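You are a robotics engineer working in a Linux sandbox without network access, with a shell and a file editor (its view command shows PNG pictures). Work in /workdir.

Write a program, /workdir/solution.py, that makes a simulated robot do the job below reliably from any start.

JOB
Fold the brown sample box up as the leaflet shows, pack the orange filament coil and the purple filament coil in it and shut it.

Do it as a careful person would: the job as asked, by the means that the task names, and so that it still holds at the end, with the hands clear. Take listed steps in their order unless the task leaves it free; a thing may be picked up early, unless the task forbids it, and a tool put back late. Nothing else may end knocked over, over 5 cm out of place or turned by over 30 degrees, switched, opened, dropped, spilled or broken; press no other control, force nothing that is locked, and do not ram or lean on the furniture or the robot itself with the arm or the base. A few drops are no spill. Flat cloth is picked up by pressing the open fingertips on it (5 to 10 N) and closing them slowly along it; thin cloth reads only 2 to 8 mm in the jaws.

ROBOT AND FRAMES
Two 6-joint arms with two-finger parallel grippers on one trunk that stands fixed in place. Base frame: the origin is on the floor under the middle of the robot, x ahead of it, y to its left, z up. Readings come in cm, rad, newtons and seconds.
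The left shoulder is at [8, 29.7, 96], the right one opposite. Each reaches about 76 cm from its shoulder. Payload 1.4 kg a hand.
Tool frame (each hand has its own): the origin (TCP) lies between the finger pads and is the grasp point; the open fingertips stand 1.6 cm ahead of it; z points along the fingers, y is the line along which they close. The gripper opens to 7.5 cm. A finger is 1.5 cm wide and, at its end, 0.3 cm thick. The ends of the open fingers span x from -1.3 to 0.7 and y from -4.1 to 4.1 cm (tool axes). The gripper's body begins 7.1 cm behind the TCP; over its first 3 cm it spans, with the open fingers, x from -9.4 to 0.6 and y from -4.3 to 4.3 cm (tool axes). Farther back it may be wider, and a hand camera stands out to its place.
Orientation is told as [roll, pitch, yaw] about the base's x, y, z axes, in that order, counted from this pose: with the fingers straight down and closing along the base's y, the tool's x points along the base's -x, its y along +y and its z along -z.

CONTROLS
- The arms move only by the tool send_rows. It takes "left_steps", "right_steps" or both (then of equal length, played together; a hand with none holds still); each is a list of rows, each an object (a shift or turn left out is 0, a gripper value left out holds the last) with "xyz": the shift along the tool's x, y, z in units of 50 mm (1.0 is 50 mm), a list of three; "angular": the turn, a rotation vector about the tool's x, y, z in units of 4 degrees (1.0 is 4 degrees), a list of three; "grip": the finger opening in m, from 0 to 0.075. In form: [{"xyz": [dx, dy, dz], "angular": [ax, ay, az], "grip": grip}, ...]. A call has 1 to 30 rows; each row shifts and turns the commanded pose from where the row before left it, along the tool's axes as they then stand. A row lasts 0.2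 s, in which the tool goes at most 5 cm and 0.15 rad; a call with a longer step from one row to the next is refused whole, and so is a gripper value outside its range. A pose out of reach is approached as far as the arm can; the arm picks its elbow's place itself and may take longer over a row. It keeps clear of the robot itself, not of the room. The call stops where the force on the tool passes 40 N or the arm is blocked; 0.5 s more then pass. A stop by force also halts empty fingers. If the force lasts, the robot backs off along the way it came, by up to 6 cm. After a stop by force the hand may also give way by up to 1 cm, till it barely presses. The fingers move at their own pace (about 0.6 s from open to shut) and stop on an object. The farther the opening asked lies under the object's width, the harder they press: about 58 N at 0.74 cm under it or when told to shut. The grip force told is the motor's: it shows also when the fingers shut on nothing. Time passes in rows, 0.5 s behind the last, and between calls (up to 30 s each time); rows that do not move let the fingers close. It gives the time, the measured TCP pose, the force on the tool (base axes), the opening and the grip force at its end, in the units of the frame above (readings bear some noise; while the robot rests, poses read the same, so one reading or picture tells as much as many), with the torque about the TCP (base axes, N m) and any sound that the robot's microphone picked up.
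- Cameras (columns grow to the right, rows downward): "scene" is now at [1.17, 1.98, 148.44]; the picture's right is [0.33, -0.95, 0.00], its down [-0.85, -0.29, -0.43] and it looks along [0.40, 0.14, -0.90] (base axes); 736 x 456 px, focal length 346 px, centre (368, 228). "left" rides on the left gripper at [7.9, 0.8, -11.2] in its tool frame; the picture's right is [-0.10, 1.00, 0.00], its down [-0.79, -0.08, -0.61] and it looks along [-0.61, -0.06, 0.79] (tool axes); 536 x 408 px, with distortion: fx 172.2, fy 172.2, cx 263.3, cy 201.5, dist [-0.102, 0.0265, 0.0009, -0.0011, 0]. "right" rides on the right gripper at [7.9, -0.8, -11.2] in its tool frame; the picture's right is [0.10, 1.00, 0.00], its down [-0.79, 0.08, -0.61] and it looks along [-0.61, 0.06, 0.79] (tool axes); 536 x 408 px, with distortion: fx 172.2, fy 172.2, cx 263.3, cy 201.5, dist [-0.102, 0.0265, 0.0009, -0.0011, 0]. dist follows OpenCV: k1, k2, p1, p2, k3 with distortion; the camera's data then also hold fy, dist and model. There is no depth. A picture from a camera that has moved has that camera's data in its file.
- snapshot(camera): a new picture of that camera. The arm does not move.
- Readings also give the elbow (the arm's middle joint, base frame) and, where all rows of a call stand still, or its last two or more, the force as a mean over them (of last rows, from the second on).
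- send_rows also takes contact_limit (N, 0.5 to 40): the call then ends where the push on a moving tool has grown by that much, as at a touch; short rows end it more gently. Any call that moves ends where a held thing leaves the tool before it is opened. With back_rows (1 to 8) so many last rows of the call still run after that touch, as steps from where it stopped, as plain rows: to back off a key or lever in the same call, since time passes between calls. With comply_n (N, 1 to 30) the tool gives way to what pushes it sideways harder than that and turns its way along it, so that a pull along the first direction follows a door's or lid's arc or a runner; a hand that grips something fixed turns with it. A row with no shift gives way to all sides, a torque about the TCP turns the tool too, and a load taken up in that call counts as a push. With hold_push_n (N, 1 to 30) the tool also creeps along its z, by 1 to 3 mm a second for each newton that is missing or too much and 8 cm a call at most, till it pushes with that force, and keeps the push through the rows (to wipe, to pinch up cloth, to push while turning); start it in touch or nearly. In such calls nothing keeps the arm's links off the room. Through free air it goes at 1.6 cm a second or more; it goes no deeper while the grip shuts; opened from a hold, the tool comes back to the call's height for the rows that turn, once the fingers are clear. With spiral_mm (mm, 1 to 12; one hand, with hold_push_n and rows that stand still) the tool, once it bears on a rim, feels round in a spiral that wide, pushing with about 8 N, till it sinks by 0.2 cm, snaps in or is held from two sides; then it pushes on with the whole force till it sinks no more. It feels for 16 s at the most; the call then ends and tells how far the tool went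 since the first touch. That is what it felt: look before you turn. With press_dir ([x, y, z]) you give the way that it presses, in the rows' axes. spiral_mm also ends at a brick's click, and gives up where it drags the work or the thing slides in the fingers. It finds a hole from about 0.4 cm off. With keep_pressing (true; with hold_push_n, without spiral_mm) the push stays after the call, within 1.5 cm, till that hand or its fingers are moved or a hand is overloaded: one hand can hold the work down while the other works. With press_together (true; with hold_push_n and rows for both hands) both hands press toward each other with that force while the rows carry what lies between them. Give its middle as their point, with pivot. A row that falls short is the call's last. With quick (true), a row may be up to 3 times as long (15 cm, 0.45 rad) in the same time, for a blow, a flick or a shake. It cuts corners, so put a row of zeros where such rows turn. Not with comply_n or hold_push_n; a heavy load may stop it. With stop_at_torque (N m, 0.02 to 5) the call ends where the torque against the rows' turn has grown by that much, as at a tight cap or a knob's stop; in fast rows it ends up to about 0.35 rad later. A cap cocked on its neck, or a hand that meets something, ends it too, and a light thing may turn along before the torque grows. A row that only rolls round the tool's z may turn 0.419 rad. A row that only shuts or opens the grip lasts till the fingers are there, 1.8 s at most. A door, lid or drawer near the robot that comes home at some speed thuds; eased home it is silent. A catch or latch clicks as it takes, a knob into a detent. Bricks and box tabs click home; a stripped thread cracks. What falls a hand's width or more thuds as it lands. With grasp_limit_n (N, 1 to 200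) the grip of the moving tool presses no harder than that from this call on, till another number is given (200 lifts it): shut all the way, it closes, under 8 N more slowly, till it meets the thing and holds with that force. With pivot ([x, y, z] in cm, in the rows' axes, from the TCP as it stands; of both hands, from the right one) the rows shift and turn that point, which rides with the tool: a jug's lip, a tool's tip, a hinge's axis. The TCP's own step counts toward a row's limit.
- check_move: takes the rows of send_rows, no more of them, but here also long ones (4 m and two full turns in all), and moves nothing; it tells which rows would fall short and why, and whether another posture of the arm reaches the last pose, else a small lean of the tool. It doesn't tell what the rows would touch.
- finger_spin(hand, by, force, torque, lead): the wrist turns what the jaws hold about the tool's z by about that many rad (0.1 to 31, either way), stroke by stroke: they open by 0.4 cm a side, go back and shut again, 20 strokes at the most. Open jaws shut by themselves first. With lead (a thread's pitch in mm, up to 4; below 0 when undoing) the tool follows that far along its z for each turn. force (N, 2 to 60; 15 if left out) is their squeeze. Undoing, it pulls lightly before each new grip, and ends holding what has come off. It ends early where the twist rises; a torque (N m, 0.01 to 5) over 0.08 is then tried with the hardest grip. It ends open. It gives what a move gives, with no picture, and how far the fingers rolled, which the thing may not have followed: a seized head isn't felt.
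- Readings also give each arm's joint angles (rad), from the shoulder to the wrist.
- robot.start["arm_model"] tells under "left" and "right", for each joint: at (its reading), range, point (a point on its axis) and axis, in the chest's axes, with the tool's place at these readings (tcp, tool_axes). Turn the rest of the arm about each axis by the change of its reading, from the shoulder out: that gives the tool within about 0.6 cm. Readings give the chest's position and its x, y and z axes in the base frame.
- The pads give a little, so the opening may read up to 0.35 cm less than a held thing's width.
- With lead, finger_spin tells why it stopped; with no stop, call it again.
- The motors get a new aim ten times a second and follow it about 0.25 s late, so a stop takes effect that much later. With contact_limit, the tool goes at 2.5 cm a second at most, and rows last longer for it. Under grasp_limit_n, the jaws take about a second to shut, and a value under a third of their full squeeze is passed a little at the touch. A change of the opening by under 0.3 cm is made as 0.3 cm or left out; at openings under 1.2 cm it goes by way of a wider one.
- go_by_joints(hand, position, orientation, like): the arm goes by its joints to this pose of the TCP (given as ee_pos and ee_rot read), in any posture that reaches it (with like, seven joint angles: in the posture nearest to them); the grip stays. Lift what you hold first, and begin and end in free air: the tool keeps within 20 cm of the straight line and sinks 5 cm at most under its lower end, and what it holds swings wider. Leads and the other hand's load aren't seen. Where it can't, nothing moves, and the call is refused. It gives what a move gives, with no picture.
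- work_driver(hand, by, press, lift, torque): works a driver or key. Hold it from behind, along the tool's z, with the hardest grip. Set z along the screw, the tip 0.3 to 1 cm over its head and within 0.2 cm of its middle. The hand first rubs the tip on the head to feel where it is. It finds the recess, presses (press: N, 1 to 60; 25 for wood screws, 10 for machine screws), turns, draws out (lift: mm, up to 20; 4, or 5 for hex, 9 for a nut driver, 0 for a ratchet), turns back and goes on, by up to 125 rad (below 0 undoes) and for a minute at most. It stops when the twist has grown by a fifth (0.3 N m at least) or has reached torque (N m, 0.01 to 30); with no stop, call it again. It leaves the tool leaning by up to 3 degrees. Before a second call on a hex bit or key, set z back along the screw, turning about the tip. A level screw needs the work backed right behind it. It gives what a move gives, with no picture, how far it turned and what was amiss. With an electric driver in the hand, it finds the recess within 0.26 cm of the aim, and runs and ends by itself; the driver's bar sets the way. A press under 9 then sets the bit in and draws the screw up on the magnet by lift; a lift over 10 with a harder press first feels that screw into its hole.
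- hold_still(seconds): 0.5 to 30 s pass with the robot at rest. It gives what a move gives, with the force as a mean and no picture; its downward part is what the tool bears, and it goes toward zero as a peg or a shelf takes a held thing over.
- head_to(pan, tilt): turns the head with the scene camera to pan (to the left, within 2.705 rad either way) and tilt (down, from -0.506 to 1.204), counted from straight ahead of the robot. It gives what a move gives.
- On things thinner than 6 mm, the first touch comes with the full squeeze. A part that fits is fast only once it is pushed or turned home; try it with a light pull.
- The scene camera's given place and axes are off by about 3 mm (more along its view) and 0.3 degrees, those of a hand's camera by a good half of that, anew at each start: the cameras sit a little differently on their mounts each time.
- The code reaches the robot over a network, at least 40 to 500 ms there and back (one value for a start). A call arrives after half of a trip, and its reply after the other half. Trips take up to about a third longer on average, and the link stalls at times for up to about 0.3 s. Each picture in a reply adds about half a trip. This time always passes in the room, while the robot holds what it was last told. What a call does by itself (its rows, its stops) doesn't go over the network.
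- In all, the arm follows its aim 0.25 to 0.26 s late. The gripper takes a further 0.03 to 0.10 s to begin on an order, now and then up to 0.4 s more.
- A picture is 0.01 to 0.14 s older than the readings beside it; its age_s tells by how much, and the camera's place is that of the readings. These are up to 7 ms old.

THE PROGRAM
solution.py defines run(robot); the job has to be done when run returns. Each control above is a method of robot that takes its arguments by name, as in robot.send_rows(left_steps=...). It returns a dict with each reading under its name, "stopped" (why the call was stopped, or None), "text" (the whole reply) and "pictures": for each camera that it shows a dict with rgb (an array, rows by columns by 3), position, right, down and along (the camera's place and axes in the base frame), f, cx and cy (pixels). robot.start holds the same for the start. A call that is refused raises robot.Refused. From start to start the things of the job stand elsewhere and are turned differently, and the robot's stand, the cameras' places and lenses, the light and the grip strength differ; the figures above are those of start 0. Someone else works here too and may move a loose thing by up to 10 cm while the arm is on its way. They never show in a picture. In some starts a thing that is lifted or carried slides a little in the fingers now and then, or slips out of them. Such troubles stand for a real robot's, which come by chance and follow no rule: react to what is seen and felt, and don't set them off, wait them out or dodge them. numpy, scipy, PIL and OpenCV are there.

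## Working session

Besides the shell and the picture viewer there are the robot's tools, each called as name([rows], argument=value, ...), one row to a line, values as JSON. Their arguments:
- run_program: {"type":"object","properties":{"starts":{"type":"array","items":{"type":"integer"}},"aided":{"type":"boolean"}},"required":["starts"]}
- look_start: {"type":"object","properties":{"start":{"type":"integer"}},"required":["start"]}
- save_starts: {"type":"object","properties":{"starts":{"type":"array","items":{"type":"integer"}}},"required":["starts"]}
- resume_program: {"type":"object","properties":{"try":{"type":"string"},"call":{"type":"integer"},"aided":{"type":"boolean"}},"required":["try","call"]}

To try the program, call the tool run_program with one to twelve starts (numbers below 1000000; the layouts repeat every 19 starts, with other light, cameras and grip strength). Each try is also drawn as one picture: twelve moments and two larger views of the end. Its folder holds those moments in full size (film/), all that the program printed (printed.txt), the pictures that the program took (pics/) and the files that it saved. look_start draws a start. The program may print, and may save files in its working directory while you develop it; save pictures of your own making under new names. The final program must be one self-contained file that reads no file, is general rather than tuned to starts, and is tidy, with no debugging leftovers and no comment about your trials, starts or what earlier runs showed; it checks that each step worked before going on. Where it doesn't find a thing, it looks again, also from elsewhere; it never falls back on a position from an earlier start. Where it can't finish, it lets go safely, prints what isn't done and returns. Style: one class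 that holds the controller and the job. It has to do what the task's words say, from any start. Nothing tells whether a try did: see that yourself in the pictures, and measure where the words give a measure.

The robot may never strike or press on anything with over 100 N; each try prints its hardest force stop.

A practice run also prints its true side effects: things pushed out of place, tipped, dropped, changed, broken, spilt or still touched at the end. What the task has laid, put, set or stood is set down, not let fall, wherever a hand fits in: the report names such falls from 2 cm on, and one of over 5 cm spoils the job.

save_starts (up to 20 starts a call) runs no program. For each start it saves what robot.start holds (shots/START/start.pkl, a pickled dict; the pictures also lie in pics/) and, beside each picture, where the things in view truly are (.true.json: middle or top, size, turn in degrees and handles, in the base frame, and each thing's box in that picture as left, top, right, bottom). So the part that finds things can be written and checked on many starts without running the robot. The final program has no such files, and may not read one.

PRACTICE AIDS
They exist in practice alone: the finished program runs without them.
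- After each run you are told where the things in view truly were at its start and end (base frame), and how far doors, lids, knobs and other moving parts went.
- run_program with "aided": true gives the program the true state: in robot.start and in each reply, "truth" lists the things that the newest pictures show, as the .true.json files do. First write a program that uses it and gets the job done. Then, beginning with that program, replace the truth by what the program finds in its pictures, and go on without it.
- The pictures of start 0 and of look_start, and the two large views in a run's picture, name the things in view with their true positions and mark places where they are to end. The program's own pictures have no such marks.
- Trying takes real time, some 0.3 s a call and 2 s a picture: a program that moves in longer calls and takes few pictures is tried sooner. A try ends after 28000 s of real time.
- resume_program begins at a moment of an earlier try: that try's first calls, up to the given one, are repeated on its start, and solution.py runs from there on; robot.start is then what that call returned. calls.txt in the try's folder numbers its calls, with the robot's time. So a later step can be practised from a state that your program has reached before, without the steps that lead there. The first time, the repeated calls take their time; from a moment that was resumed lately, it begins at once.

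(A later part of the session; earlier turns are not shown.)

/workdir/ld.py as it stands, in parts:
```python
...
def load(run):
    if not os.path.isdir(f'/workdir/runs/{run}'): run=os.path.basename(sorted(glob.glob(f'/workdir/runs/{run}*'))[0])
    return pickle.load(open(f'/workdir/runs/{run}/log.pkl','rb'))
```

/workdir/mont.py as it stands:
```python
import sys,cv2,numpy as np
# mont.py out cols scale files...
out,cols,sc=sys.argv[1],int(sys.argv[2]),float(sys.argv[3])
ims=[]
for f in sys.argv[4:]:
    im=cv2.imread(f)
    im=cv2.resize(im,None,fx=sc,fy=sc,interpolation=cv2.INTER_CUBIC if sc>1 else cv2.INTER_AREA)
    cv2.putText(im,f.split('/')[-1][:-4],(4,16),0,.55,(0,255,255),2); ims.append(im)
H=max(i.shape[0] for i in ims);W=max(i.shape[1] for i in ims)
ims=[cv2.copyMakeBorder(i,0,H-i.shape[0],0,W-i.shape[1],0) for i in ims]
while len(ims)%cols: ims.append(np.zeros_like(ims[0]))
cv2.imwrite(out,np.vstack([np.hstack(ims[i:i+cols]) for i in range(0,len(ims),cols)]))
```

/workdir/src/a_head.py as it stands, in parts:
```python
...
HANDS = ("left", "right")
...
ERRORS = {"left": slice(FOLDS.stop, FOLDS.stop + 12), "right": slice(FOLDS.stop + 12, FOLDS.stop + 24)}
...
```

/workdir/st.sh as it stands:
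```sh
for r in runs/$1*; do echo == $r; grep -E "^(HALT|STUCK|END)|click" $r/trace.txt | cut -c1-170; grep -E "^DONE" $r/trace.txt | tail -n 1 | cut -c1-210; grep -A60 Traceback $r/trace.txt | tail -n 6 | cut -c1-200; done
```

```bash
cd /workdir; sh st.sh 078 | grep -v "^DONE\|click" | cut -c1-150; grep -v "^   TEXT" runs/078_start1073/trace.txt | sed -n 1,75p | cut -c1-210
```

```text
== runs/078_start1050
END 386 841.7
== runs/078_start1053
END 408 944.6
== runs/078_start1064
END 432 866.0
== runs/078_start1065
END 385 853.2
== runs/078_start1067
END 404 951.3
== runs/078_start1068
END 401 828.1
== runs/078_start1071
END 391 805.1
== runs/078_start1073
HALT 21 put_aside take_coil take_coil : the coil is not where it was
HALT 33 put_aside take_coil take_coil check_grasp : the jaws do not hold what they should
HALT 44 put_aside take_coil take_coil check_grasp : the jaws do not hold what they should
STUCK 47 t=83 clear_coils |  | box(40.8,36.9,37.2)
HALT 118 lay_side hold_floor look : the box is not where it was
HALT 156 lay_side hold_floor look : the box is not where it was
HALT 181 put_aside take_coil take_coil : the coil is not where it was
HALT 193 put_aside take_coil take_coil check_grasp : the jaws do not hold what they should
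HALT 204 put_aside take_coil take_coil check_grasp : the jaws do not hold what they should
STUCK 207 t=422 clear_coils | inner=34? Sn=81 Sf=76 | box(38.3,17.1,-2.0)
HALT 212 fold_three_ears take_inner pinch check_grasp : the jaws do not hold what they should
HALT 221 fold_three_ears take_inner pinch check_grasp : the jaws do not hold what they should
HALT 230 fold_three_ears take_inner pinch check_grasp : the jaws do not hold what they should
HALT 239 fold_three_ears take_inner pinch check_grasp : the jaws do not hold what they should
STUCK 243 t=509 fold_ears | inner=34? Sn=81 Sf=76 | box(38.3,17.1,-2.0)
END 244 512.0
== runs/078_start1075
END 383 833.6
== runs/078_start1076
END 397 814.8
== runs/078_start1077
END 439 908.9
== runs/078_start1082
END 457 1021.0
#3 t=4 L(-13.2,35.9,20.0) d(0,0.1,0.1) F(3,2,3) g7.5 R(-13.2,-49.9,20.0) d(0.2,-0.1,0.2) F(4,1,3) g7.5  | box(40.8,36.9,37.2)
#5 see scene share 0.87 (5) est  (41.0,37.0,37.4) TRUE  | box(40.8,36.9,37.2)
#6 t=12 L(-4.2,-0.5,10.0) d(-0.1,0.1,-0.3) F(-1,1,2) g0.0 R(-25.0,-27.6,13.9) d(-0.1,0.2,-0.1) F(-6,0,-1) g0.0  | box(40.8,36.9,37.2)
#7 see left share 0.73 (1) est  (40.8,37.0,37.4) TRUE  | box(40.8,36.9,37.2)
#8 see right share 0.45 (3) est  (40.8,37.0,37.4) TRUE  | box(40.8,36.9,37.2)
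#9 t=16 L(-2.4,1.8,5.9) d(0.1,0.1,-0.1) F(4,-2,-2) g0.0 R(-26.7,-30.1,10.9) d(-0.1,0.1,-0.2) F(6,1,-1) g0.0  | box(40.8,36.9,37.2)
#10 see left share 0.76 (1) est  (40.7,37.1,37.4) TRUE  | box(40.8,36.9,37.2)
#11 see right share 0.52 (3) est  (40.8,37.2,37.5) TRUE  | box(40.8,36.9,37.2)
#12 t=20 L(-2.4,1.6,10.7) d(0,0,0) F(0,0,-3) g0.0  | box(40.8,36.9,37.2)
#13 t=22 R(-32.1,-29.4,15.7) d(0,-0.1,-0.1) F(0,1,-4) g0.0  | box(40.8,36.9,37.2)
#14 t=26 R(-57.8,-53.0,20.0) d(0,0.1,0.1) F(3,-3,2) g0.0  | box(40.8,36.9,37.2)
#15 coil orange (41.7,-9.1) true ([41.7, -9.3, 74.8], 0)
#15 coil purple (61.5,-6.1) true ([61.4, -6.6, 74.8], 0)
#16 t=27 R(-57.9,-52.9,20.0) d(-0.2,0.2,0) F(4,-2,2) g0.0  | box(40.8,36.9,37.2)
#17 coil orange (41.7,-9.1) true ([41.7, -9.3, 74.8], 0)
#17 coil purple (61.5,-6.1) true ([61.4, -6.6, 74.8], 0)
#18 t=30 R(-28.0,-41.8,9.0) d(-0.1,0.1,-0.2) F(-6,2,-2) g5.5  | box(40.8,36.9,37.2)
#20 t=33 R(-36.3,-39.1,9.0) d(0.2,-0.2,-0.1) F(5,-2,2) g5.5  | box(40.8,36.9,37.2)
#21 coil orange (33.3,-12.1) true ([41.7, -9.3, 74.8], 0)
HALT 21 put_aside take_coil take_coil : the coil is not where it was
#22 t=35 L(-2.4,1.6,15.7) d(0,0,0) F(-1,-1,-2) g0.0  | box(40.8,36.9,37.2)
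#23 t=37 R(-36.3,-39.1,15.5) d(-0.1,-0.2,-0.1) F(0,-1,-3) g7.5  | box(40.8,36.9,37.2)
#24 t=40 L(-5.4,15.3,20.0) d(-0.5,0,-0.1) F(-1,-1,-3) g0.0 R(-57.9,-52.9,20.0) d(-0.1,0.2,0.1) F(3,-3,1) g7.5  | box(40.8,36.9,37.2)
#25 see scene share 0.88 (5) est  (40.8,37.3,37.4) TRUE  | box(40.8,36.9,37.2)
#26 t=43 R(-57.9,-53.0,20.0) d(-0.2,0.3,0.1) F(3,-1,2) g7.5  | box(40.8,36.9,37.2)
#27 coil orange (41.7,-8.8) true ([41.7, -9.3, 74.8], 0)
#27 coil purple (61.5,-6.1) true ([61.4, -6.6, 74.8], 0)
#28 t=47 R(-27.8,-41.6,9.0) d(0,0.1,-0.3) F(-7,2,-1) g5.5  | box(40.8,36.9,37.2)
#30 t=49 R(-36.3,-39.2,9.0) d(0.2,-0.4,-0.2) F(6,-2,1) g5.5  | box(40.8,36.9,37.2)
#32 t=51 R(-36.3,-39.2,0.3) d(0.1,-0.2,-0.1) F(0,-1,2) g5.5  | box(40.8,36.9,37.2)
#33 t=55 R(-36.3,-39.2,0.3) d(0.3,-0.3,-0.1) F(0,0,2) g0.0  | box(40.8,36.9,37.2)
#33 coil orange (33.3,-12.1) true ([41.7, -9.3, 74.8], 0)
HALT 33 put_aside take_coil take_coil check_grasp : the jaws do not hold what they should
#34 t=58 R(-36.3,-39.2,15.5) d(-0.1,-0.3,-0.2) F(0,0,-3) g0.0  | box(40.8,36.9,37.2)
#35 t=62 L(-5.6,15.3,20.0) d(-0.5,0.1,0.2) F(-1,0,-2) g0.0 R(-57.9,-53.0,20.0) d(-0.1,0.3,0.1) F(3,-2,2) g0.0  | box(40.8,36.9,37.2)
#36 see scene share 0.88 (5) est  (40.8,37.3,37.4) TRUE  | box(40.8,36.9,37.2)
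#37 t=64 R(-57.9,-53.0,20.0) d(-0.1,0.4,0.1) F(3,-1,2) g0.0  | box(40.8,36.9,37.2)
#38 coil orange (41.7,-8.8) true ([41.7, -9.3, 74.8], 0)
#38 coil purple (61.2,-6.1) true ([61.4, -6.6, 74.8], 0)
#39 t=68 R(-27.8,-41.7,9.0) d(-0.1,0.1,-0.3) F(-7,2,-1) g5.5  | box(40.8,36.9,37.2)
#41 t=70 R(-36.3,-39.2,9.0) d(0.1,-0.5,-0.2) F(4,-2,0) g5.5  | box(40.8,36.9,37.2)
#43 t=73 R(-36.3,-39.2,0.3) d(0,-0.3,-0.1) F(0,0,2) g5.5  | box(40.8,36.9,37.2)
#44 t=77 R(-36.3,-39.2,0.3) d(0.3,-0.4,-0.1) F(0,0,3) g0.0  | box(40.8,36.9,37.2)
#44 coil orange (33.3,-12.1) true ([41.7, -9.3, 74.8], 0)
HALT 44 put_aside take_coil take_coil check_grasp : the jaws do not hold what they should
#45 t=80 R(-36.3,-39.2,15.5) d(-0.1,-0.4,-0.2) F(-1,-1,-2) g0.0  | box(40.8,36.9,37.2)
#46 t=83 L(-5.7,15.3,20.0) d(-0.4,0.1,0.4) F(0,0,-2) g0.0 R(-57.9,-53.0,20.0) d(0,0.2,0) F(4,-2,3) g0.0  | box(40.8,36.9,37.2)
#47 see scene share 0.88 (5) est  (40.8,37.3,37.4) TRUE  | box(40.8,36.9,37.2)
STUCK 47 t=83 clear_coils |  | box(40.8,36.9,37.2)
DONE 47 t=83 clear_coils |  | box(40.8,36.9,37.2)
#48 t=87 L(4.9,5.1,9.0) d(0,0.2,-0.3) F(-6,1,0) g0.0  | box(40.8,36.9,37.2)
#49 see left share 0.79 (1) est  (40.8,37.3,37.4) TRUE  | box(40.8,36.9,37.2)
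#50 t=90 L(5.0,5.0,0.3) d(0,0.3,-0.3) F(3,-1,10) g0.0  | box(40.8,36.9,37.2)
#51 t=95 L(5.0,5.0,0.3) d(-0.8,0.5,-0.1) F(5,4,11) g0.0  | box(37.8,20.1,32.3)
#52 t=97 L(5.0,5.0,9.0) d(0.4,-0.1,0.4) F(1,0,-4) g0.0  | box(37.9,20.0,32.5)
#53 see left share 0.81 (1) est  (37.4,20.4,33.1) TRUE  | box(37.9,20.0,32.5)
#54 t=102 L(5.1,11.0,9.0) d(0.1,0,0.2) F(3,-1,-2) g0.0 R(-3.5,-11.1,9.0) d(0,0.1,-0.1) F(-11,-1,0) g0.0  | box(37.9,20.0,32.6)
#55 see left share 0.81 (1) est  (37.5,20.5,32.9) TRUE  | box(37.9,20.0,32.6)
#56 see right share 0.33 (3) est  (37.5,20.5,32.9) TRUE  | box(37.9,20.0,32.6)
#57 t=106 L(5.0,11.0,0.3) d(0,0.5,-0.2) F(2,-2,11) g0.0 R(-3.4,-11.0,0.3) d(-3.6,-1.2,-3.1) F(1,0,3) g0.0  | box(37.9,20.0,32.5)
#58 t=109 L(5.0,11.0,0.3) d(0.1,0.5,-0.1) F(-8,0,11) g0.0 R(-3.5,-11.0,0.3) d(-5.2,-3.8,-3.4) F(4,1,1) g0.0  | box(39.3,18.5,7.8)
#59 t=111 L(5.0,11.0,9.0) d(0,0.1,0) F(0,0,-3) g0.0 R(-3.4,-11.0,9.0) d(0.1,-0.2,-0.3) F(0,-1,-4) g0.0  | box(39.3,18.5,8.0)
#60 see left share 0.80 (1) est  (39.1,18.9,7.8) TRUE  | box(39.3,18.5,8.0)
#61 t=114 R(-12.6,-42.5,13.9) d(-0.1,-0.1,-0.1) F(4,1,0) g0.0  | box(39.3,18.5,8.0)
#62 t=117 L(2.3,11.0,9.0) d(0.3,0,0) F(6,0,-2) g0.0 R(-0.8,-11.2,8.9) d(-0.1,-0.2,-0.1) F(-6,-4,-1) g0.0  | box(39.3,18.5,7.9)
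#63 see left share 0.82 (1) est  (39.1,19.0,8.0) TRUE  | box(39.3,18.5,7.9)
#64 see right share 0.32 (3) est  (39.1,19.0,8.0) TRUE  | box(39.3,18.5,7.9)
#65 t=121 L(2.4,11.0,0.3) d(-0.1,0.4,-0.3) F(1,-3,9) g0.0 R(-0.6,-11.0,0.3) d(-3.9,-3.1,-3.7) F(0,1,3) g0.0  | box(39.3,18.5,7.8)
#66 t=122 L(2.4,11.0,0.3) d(0.6,0.3,-0.1) F(-7,-1,9) g0.0 R(-0.6,-11.0,0.3) d(-5.3,-3.8,-3.5) F(5,2,1) g0.0  | box(39.2,18.6,3.8)
#67 t=124 L(2.4,11.0,9.0) d(0,0.1,0.1) F(-0,0,-2) g0.0 R(-0.6,-11.0,9.0) d(0.1,-0.2,-0.3) F(0,-0,-3) g0.0  | box(39.2,18.6,3.8)
#68 see left share 0.83 (1) est  (38.9,19.1,3.9) TRUE  | box(39.2,18.6,3.8)
#69 t=128 R(-9.5,-43.4,13.9) d(0,-0.1,-0.1) F(5,2,1) g0.0  | box(39.2,18.6,3.8)
DONE 69 t=128 lay_out |  | box(39.2,18.6,3.8)
#70 t=131 L(-2.0,-17.5,8.9) d(-0.6,0,0.3) F(-7,6,0) g7.5  | box(39.2,18.6,3.8)
#71 t=132 L(-2.0,-13.6,4.0) d(0,-0.3,0.1) F(0,-1,1) g7.5  | box(39.2,18.6,3.8)
```

```bash
cd /workdir; python3 mont.py m.png 3 0.75 runs/078_start1073/fit_008_right.jpg runs/078_start1073/fit_011_right.jpg runs/078_start1073/fit_056_right.jpg; cat > errs.py <<'E'
import pickle,sys,glob,numpy as np
np.set_printoptions(precision=2,suppress=True,linewidth=200)
exec(open('src/a_head.py').read())
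sp=np.array([0.025, 0.025, 0.025, 0.05, 0.05, 0.05, 0.5, 0.5, 0.3, 0.12, 0.12, 0.12])
for d in sorted(glob.glob('runs/'+sys.argv[1]+'*')):
    log=pickle.load(open(d+'/log.pkl','rb'))
    out=d[9:]
    for h in HANDS:
        z=np.array([np.linalg.norm(e['state'][ERRORS[h]]/sp) for e in log])
        out+=f" {h} n12:{z[13]:.1f} max{z.max():.1f} end{z[-1]:.1f}"
    print(out)
    if '1073' in d: print(log[13]['state'][ERRORS['right']]/sp, log[10]['state'][ERRORS['right']]/sp)
E
python3 errs.py 07[78]
```

```text
start1042 left n12:1.7 max3.8 end3.6 right n12:2.3 max2.9 end2.8
start1047 left n12:1.1 max3.8 end3.8 right n12:2.3 max3.8 end3.8
start1050 left n12:1.2 max4.3 end4.2 right n12:1.3 max2.7 end2.6
start1051 left n12:1.1 max2.6 end2.6 right n12:1.2 max2.4 end2.4
start1053 left n12:1.5 max3.0 end2.9 right n12:1.8 max2.9 end2.9
start1055 left n12:1.8 max3.3 end3.2 right n12:1.3 max2.1 end2.1
start1058 left n12:1.0 max3.8 end3.8 right n12:0.6 max2.7 end2.7
start1059 left n12:2.5 max6.8 end6.8 right n12:2.9 max4.9 end4.5
start1060 left n12:1.3 max2.8 end2.6 right n12:1.4 max2.3 end2.3
start1061 left n12:1.2 max4.2 end4.1 right n12:1.9 max2.9 end2.9
start1062 left n12:1.5 max2.8 end2.7 right n12:1.3 max2.9 end2.9
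start830 left n12:1.2 max2.7 end2.7 right n12:0.7 max2.2 end2.2
start1050 left n12:1.2 max4.4 end4.3 right n12:1.3 max2.6 end2.6
start1053 left n12:0.9 max3.1 end3.0 right n12:1.5 max2.7 end2.7
start1064 left n12:1.3 max2.5 end2.4 right n12:1.9 max3.1 end3.1
start1065 left n12:1.3 max3.3 end3.3 right n12:1.7 max3.0 end3.0
start1067 left n12:1.8 max3.5 end3.4 right n12:0.9 max3.1 end3.1
start1068 left n12:1.7 max3.1 end3.0 right n12:1.8 max3.4 end3.4
start1071 left n12:1.0 max2.8 end2.8 right n12:0.8 max2.2 end2.2
start1073 left n12:2.4 max4.0 end3.9 right n12:4.6 max4.6 end4.6
[-1.18  1.76  2.06  1.98 -1.7   2.33 -0.16 -0.61 -0.43  0.2  -0.09  0.06] [0. 0. 0. 0. 0. 0. 0. 0. 0. 0. 0. 0.]
start1075 left n12:1.5 max3.7 end3.7 right n12:1.0 max2.5 end2.5
start1076 left n12:2.2 max3.6 end3.6 right n12:0.0 max2.4 end2.4
start1077 left n12:1.1 max3.6 end3.5 right n12:0.6 max2.9 end2.9
start1082 left n12:0.8 max2.8 end2.8 right n12:1.3 max2.7 end2.7
```

View /workdir/m.png

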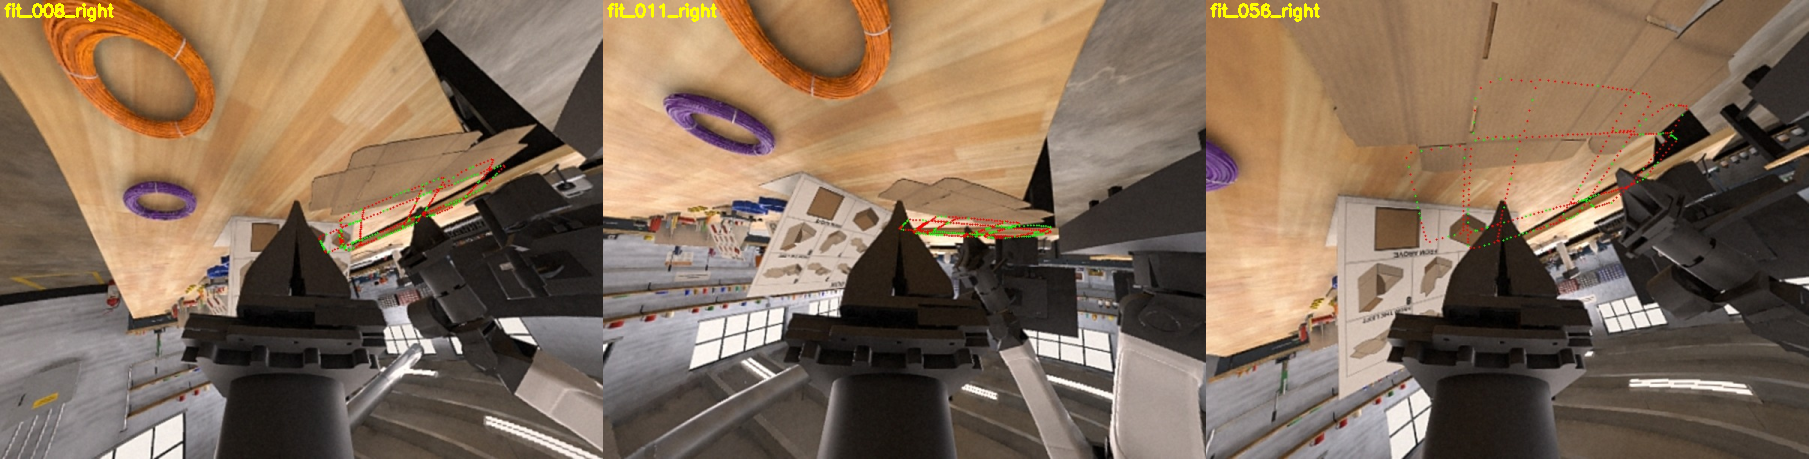

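```bash
cd /workdir; for d in runs/07[0178]_start*; do echo -n "${d#runs/} "; grep -E "^#[0-9]+ see (left|right)" $d/trace.txt | head -4 | awk '{printf "%s:%s ", $3, $5}'; grep -m1 "see scene" $d/trace.txt | sed 's/.*box//'; done | sort -t'(' -k2 | awk '{print}' | cut -c1-110; sed -n '/^def lay_out/,/clear_coils/p' src/c_job.py
```

```text
077_start1051 left:0.82 right:0.83 left:0.77 right:0.82 (25.8,12.2,-11.3)
078_start1067 left:0.84 right:0.88 left:0.77 right:0.85 (31.2,1.0,3.2)
070_start669 left:0.85 right:0.46 left:0.80 right:0.49 (32.1,28.1,2.5)
078_start1068 left:0.84 right:0.43 left:0.80 right:0.75 (32.1,28.1,2.5)
070_start590 left:0.85 right:0.87 left:0.79 right:0.82 (35.8,12.9,29.3)
078_start1065 left:0.84 right:0.84 left:0.80 right:0.75 (35.8,12.9,29.3)
071_start791 left:0.82 right:0.85 left:0.82 right:0.80 (36.4,14.1,-4.9)
078_start1076 left:0.84 right:0.39 left:0.82 right:0.43 (36.4,14.1,-4.9)
078_start1064 left:0.83 right:0.35 left:0.84 right:0.71 (36.8,16.1,-24.6)
070_start627 left:0.84 right:0.36 left:0.82 right:0.37 (36.8,16.1,-24.7)
071_start733 left:0.83 right:0.85 left:0.79 right:0.79 (38.1,7.4,23.0)
078_start1075 left:0.86 right:0.88 left:0.83 right:0.83 (38.1,7.4,23.0)
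070_start615 left:0.83 right:0.84 left:0.71 right:0.76 (38.2,7.5,36.0)
078_start1071 left:0.81 right:0.86 left:0.73 right:0.73 (38.2,7.5,36.0)
071_start738 left:0.25 right:0.38 left:0.38 right:0.42 (38.9,18.0,14.8)
077_start1042 left:0.83 right:0.85 left:0.74 right:0.78 (38.9,18.0,14.8)
077_start1061 left:0.84 right:0.83 left:0.77 right:0.73 (38.9,18.0,14.8)
078_start1082 left:0.86 right:0.87 left:0.80 right:0.81 (40.6,9.7,4.3)
070_start655 left:0.75 right:0.81 left:0.76 right:0.66 (40.8,36.9,37.2)
078_start1073 left:0.73 right:0.45 left:0.76 right:0.52 (40.8,36.9,37.2)
077_start1050 left:0.85 right:0.82 left:0.81 right:0.74 (43.0,7.9,-25.6)
078_start1050 left:0.86 right:0.81 left:0.81 right:0.73 (43.0,7.9,-25.6)
070_start572 left:0.84 right:0.75 left:0.78 right:0.71 (43.1,3.7,-8.1)
071_start724 left:0.82 right:0.86 left:0.79 right:0.80 (43.1,3.7,-8.1)
077_start1047 left:0.84 right:0.87 left:0.80 right:0.78 (43.1,3.7,-8.1)
070_start568 left:0.84 right:0.49 left:0.77 right:0.48 (46.0,9.5,2.9)
071_start758 left:0.83 right:0.41 left:0.76 right:0.42 (46.0,9.5,2.9)
077_start1062 left:0.85 right:0.87 left:0.78 right:0.80 (46.0,9.5,2.9)
070_start502 left:0.83 right:0.78 left:0.81 right:0.76 (47.2,20.3,-7.7)
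077_start1053 left:0.83 right:0.39 left:0.80 right:0.74 (47.2,20.3,-7.7)
078_start1053 left:0.83 right:0.80 left:0.81 right:0.73 (47.2,20.3,-7.7)
071_start717 left:0.86 right:0.83 left:0.77 right:0.77 (48.1,17.4,24.4)
077_start1059 left:0.81 right:0.84 left:0.78 right:0.78 (48.1,17.4,24.4)
070_start489 left:0.84 right:0.84 left:0.78 right:0.78 (48.1,17.4,24.7)
070_start694 left:0.79 right:0.83 left:0.79 right:0.70 (49.6,18.7,-15.0)
077_start1055 left:0.78 right:0.81 left:0.81 right:0.69 (49.6,18.7,-15.0)
070_start526 left:0.82 right:0.85 left:0.72 right:0.80 (51.3,15.1,32.6)
077_start1058 left:0.85 right:0.84 left:0.80 right:0.79 (51.3,15.1,32.6)
077_start830 left:0.79 right:0.76 left:0.74 right:0.68 (51.3,15.1,32.6)
078_start1077 left:0.81 right:0.84 left:0.74 right:0.80 (51.3,15.1,32.6)
070_start547 left:0.83 right:0.80 left:0.75 right:0.75 (54.2,13.9,18.3)
077_start1060 left:0.80 right:0.79 left:0.77 right:0.71 (54.2,14.0,18.8)
```

```bash
cd /workdir; cat rep.py | head -40; python3 mont.py m.png 3 0.72 runs/078_start1076/fit_008_right.jpg runs/078_start1076/fit_011_right.jpg runs/078_start1064/fit_008_right.jpg runs/078_start1068/fit_008_right.jpg runs/077_start1053/fit_008_right.jpg runs/070_start568/fit_008_right.jpg
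```

```text
import sys,pickle,json,numpy as np,cv2
cv2.setNumThreads(1)
def calls(src,log):
    g={}; exec(src,g); out=[]
    class End(BaseException): pass
    class R:
        class Refused(Exception): pass
        start=log[0]['reply']; i=0
        def __getattr__(s,name):
            def f(**kw):
                out.append((name,json.dumps(kw,default=float))); s.i+=1
                if s.i>=len(log) or log[s.i]['call']!=name: raise End
                return log[s.i]['reply']
            return f
    try: g['BoxPacker'](R()).work()
    except End: pass
    return out
for run in sys.argv[2:]:
    log=pickle.load(open(f'runs/{run}/log.pkl','rb'))
    a=calls(''.join(open(sys.argv[1]+'/'+f).read() for f in('a_head.py','b_ctrl.py','c_job.py')),log); b=calls(open('solution.py').read(),log)
    print(run,len(log),len(a),len(b),'same' if a==b else ('differ at',[i for i,(x,y) in enumerate(zip(a,b)) if x!=y][:3]),flush=True)
```

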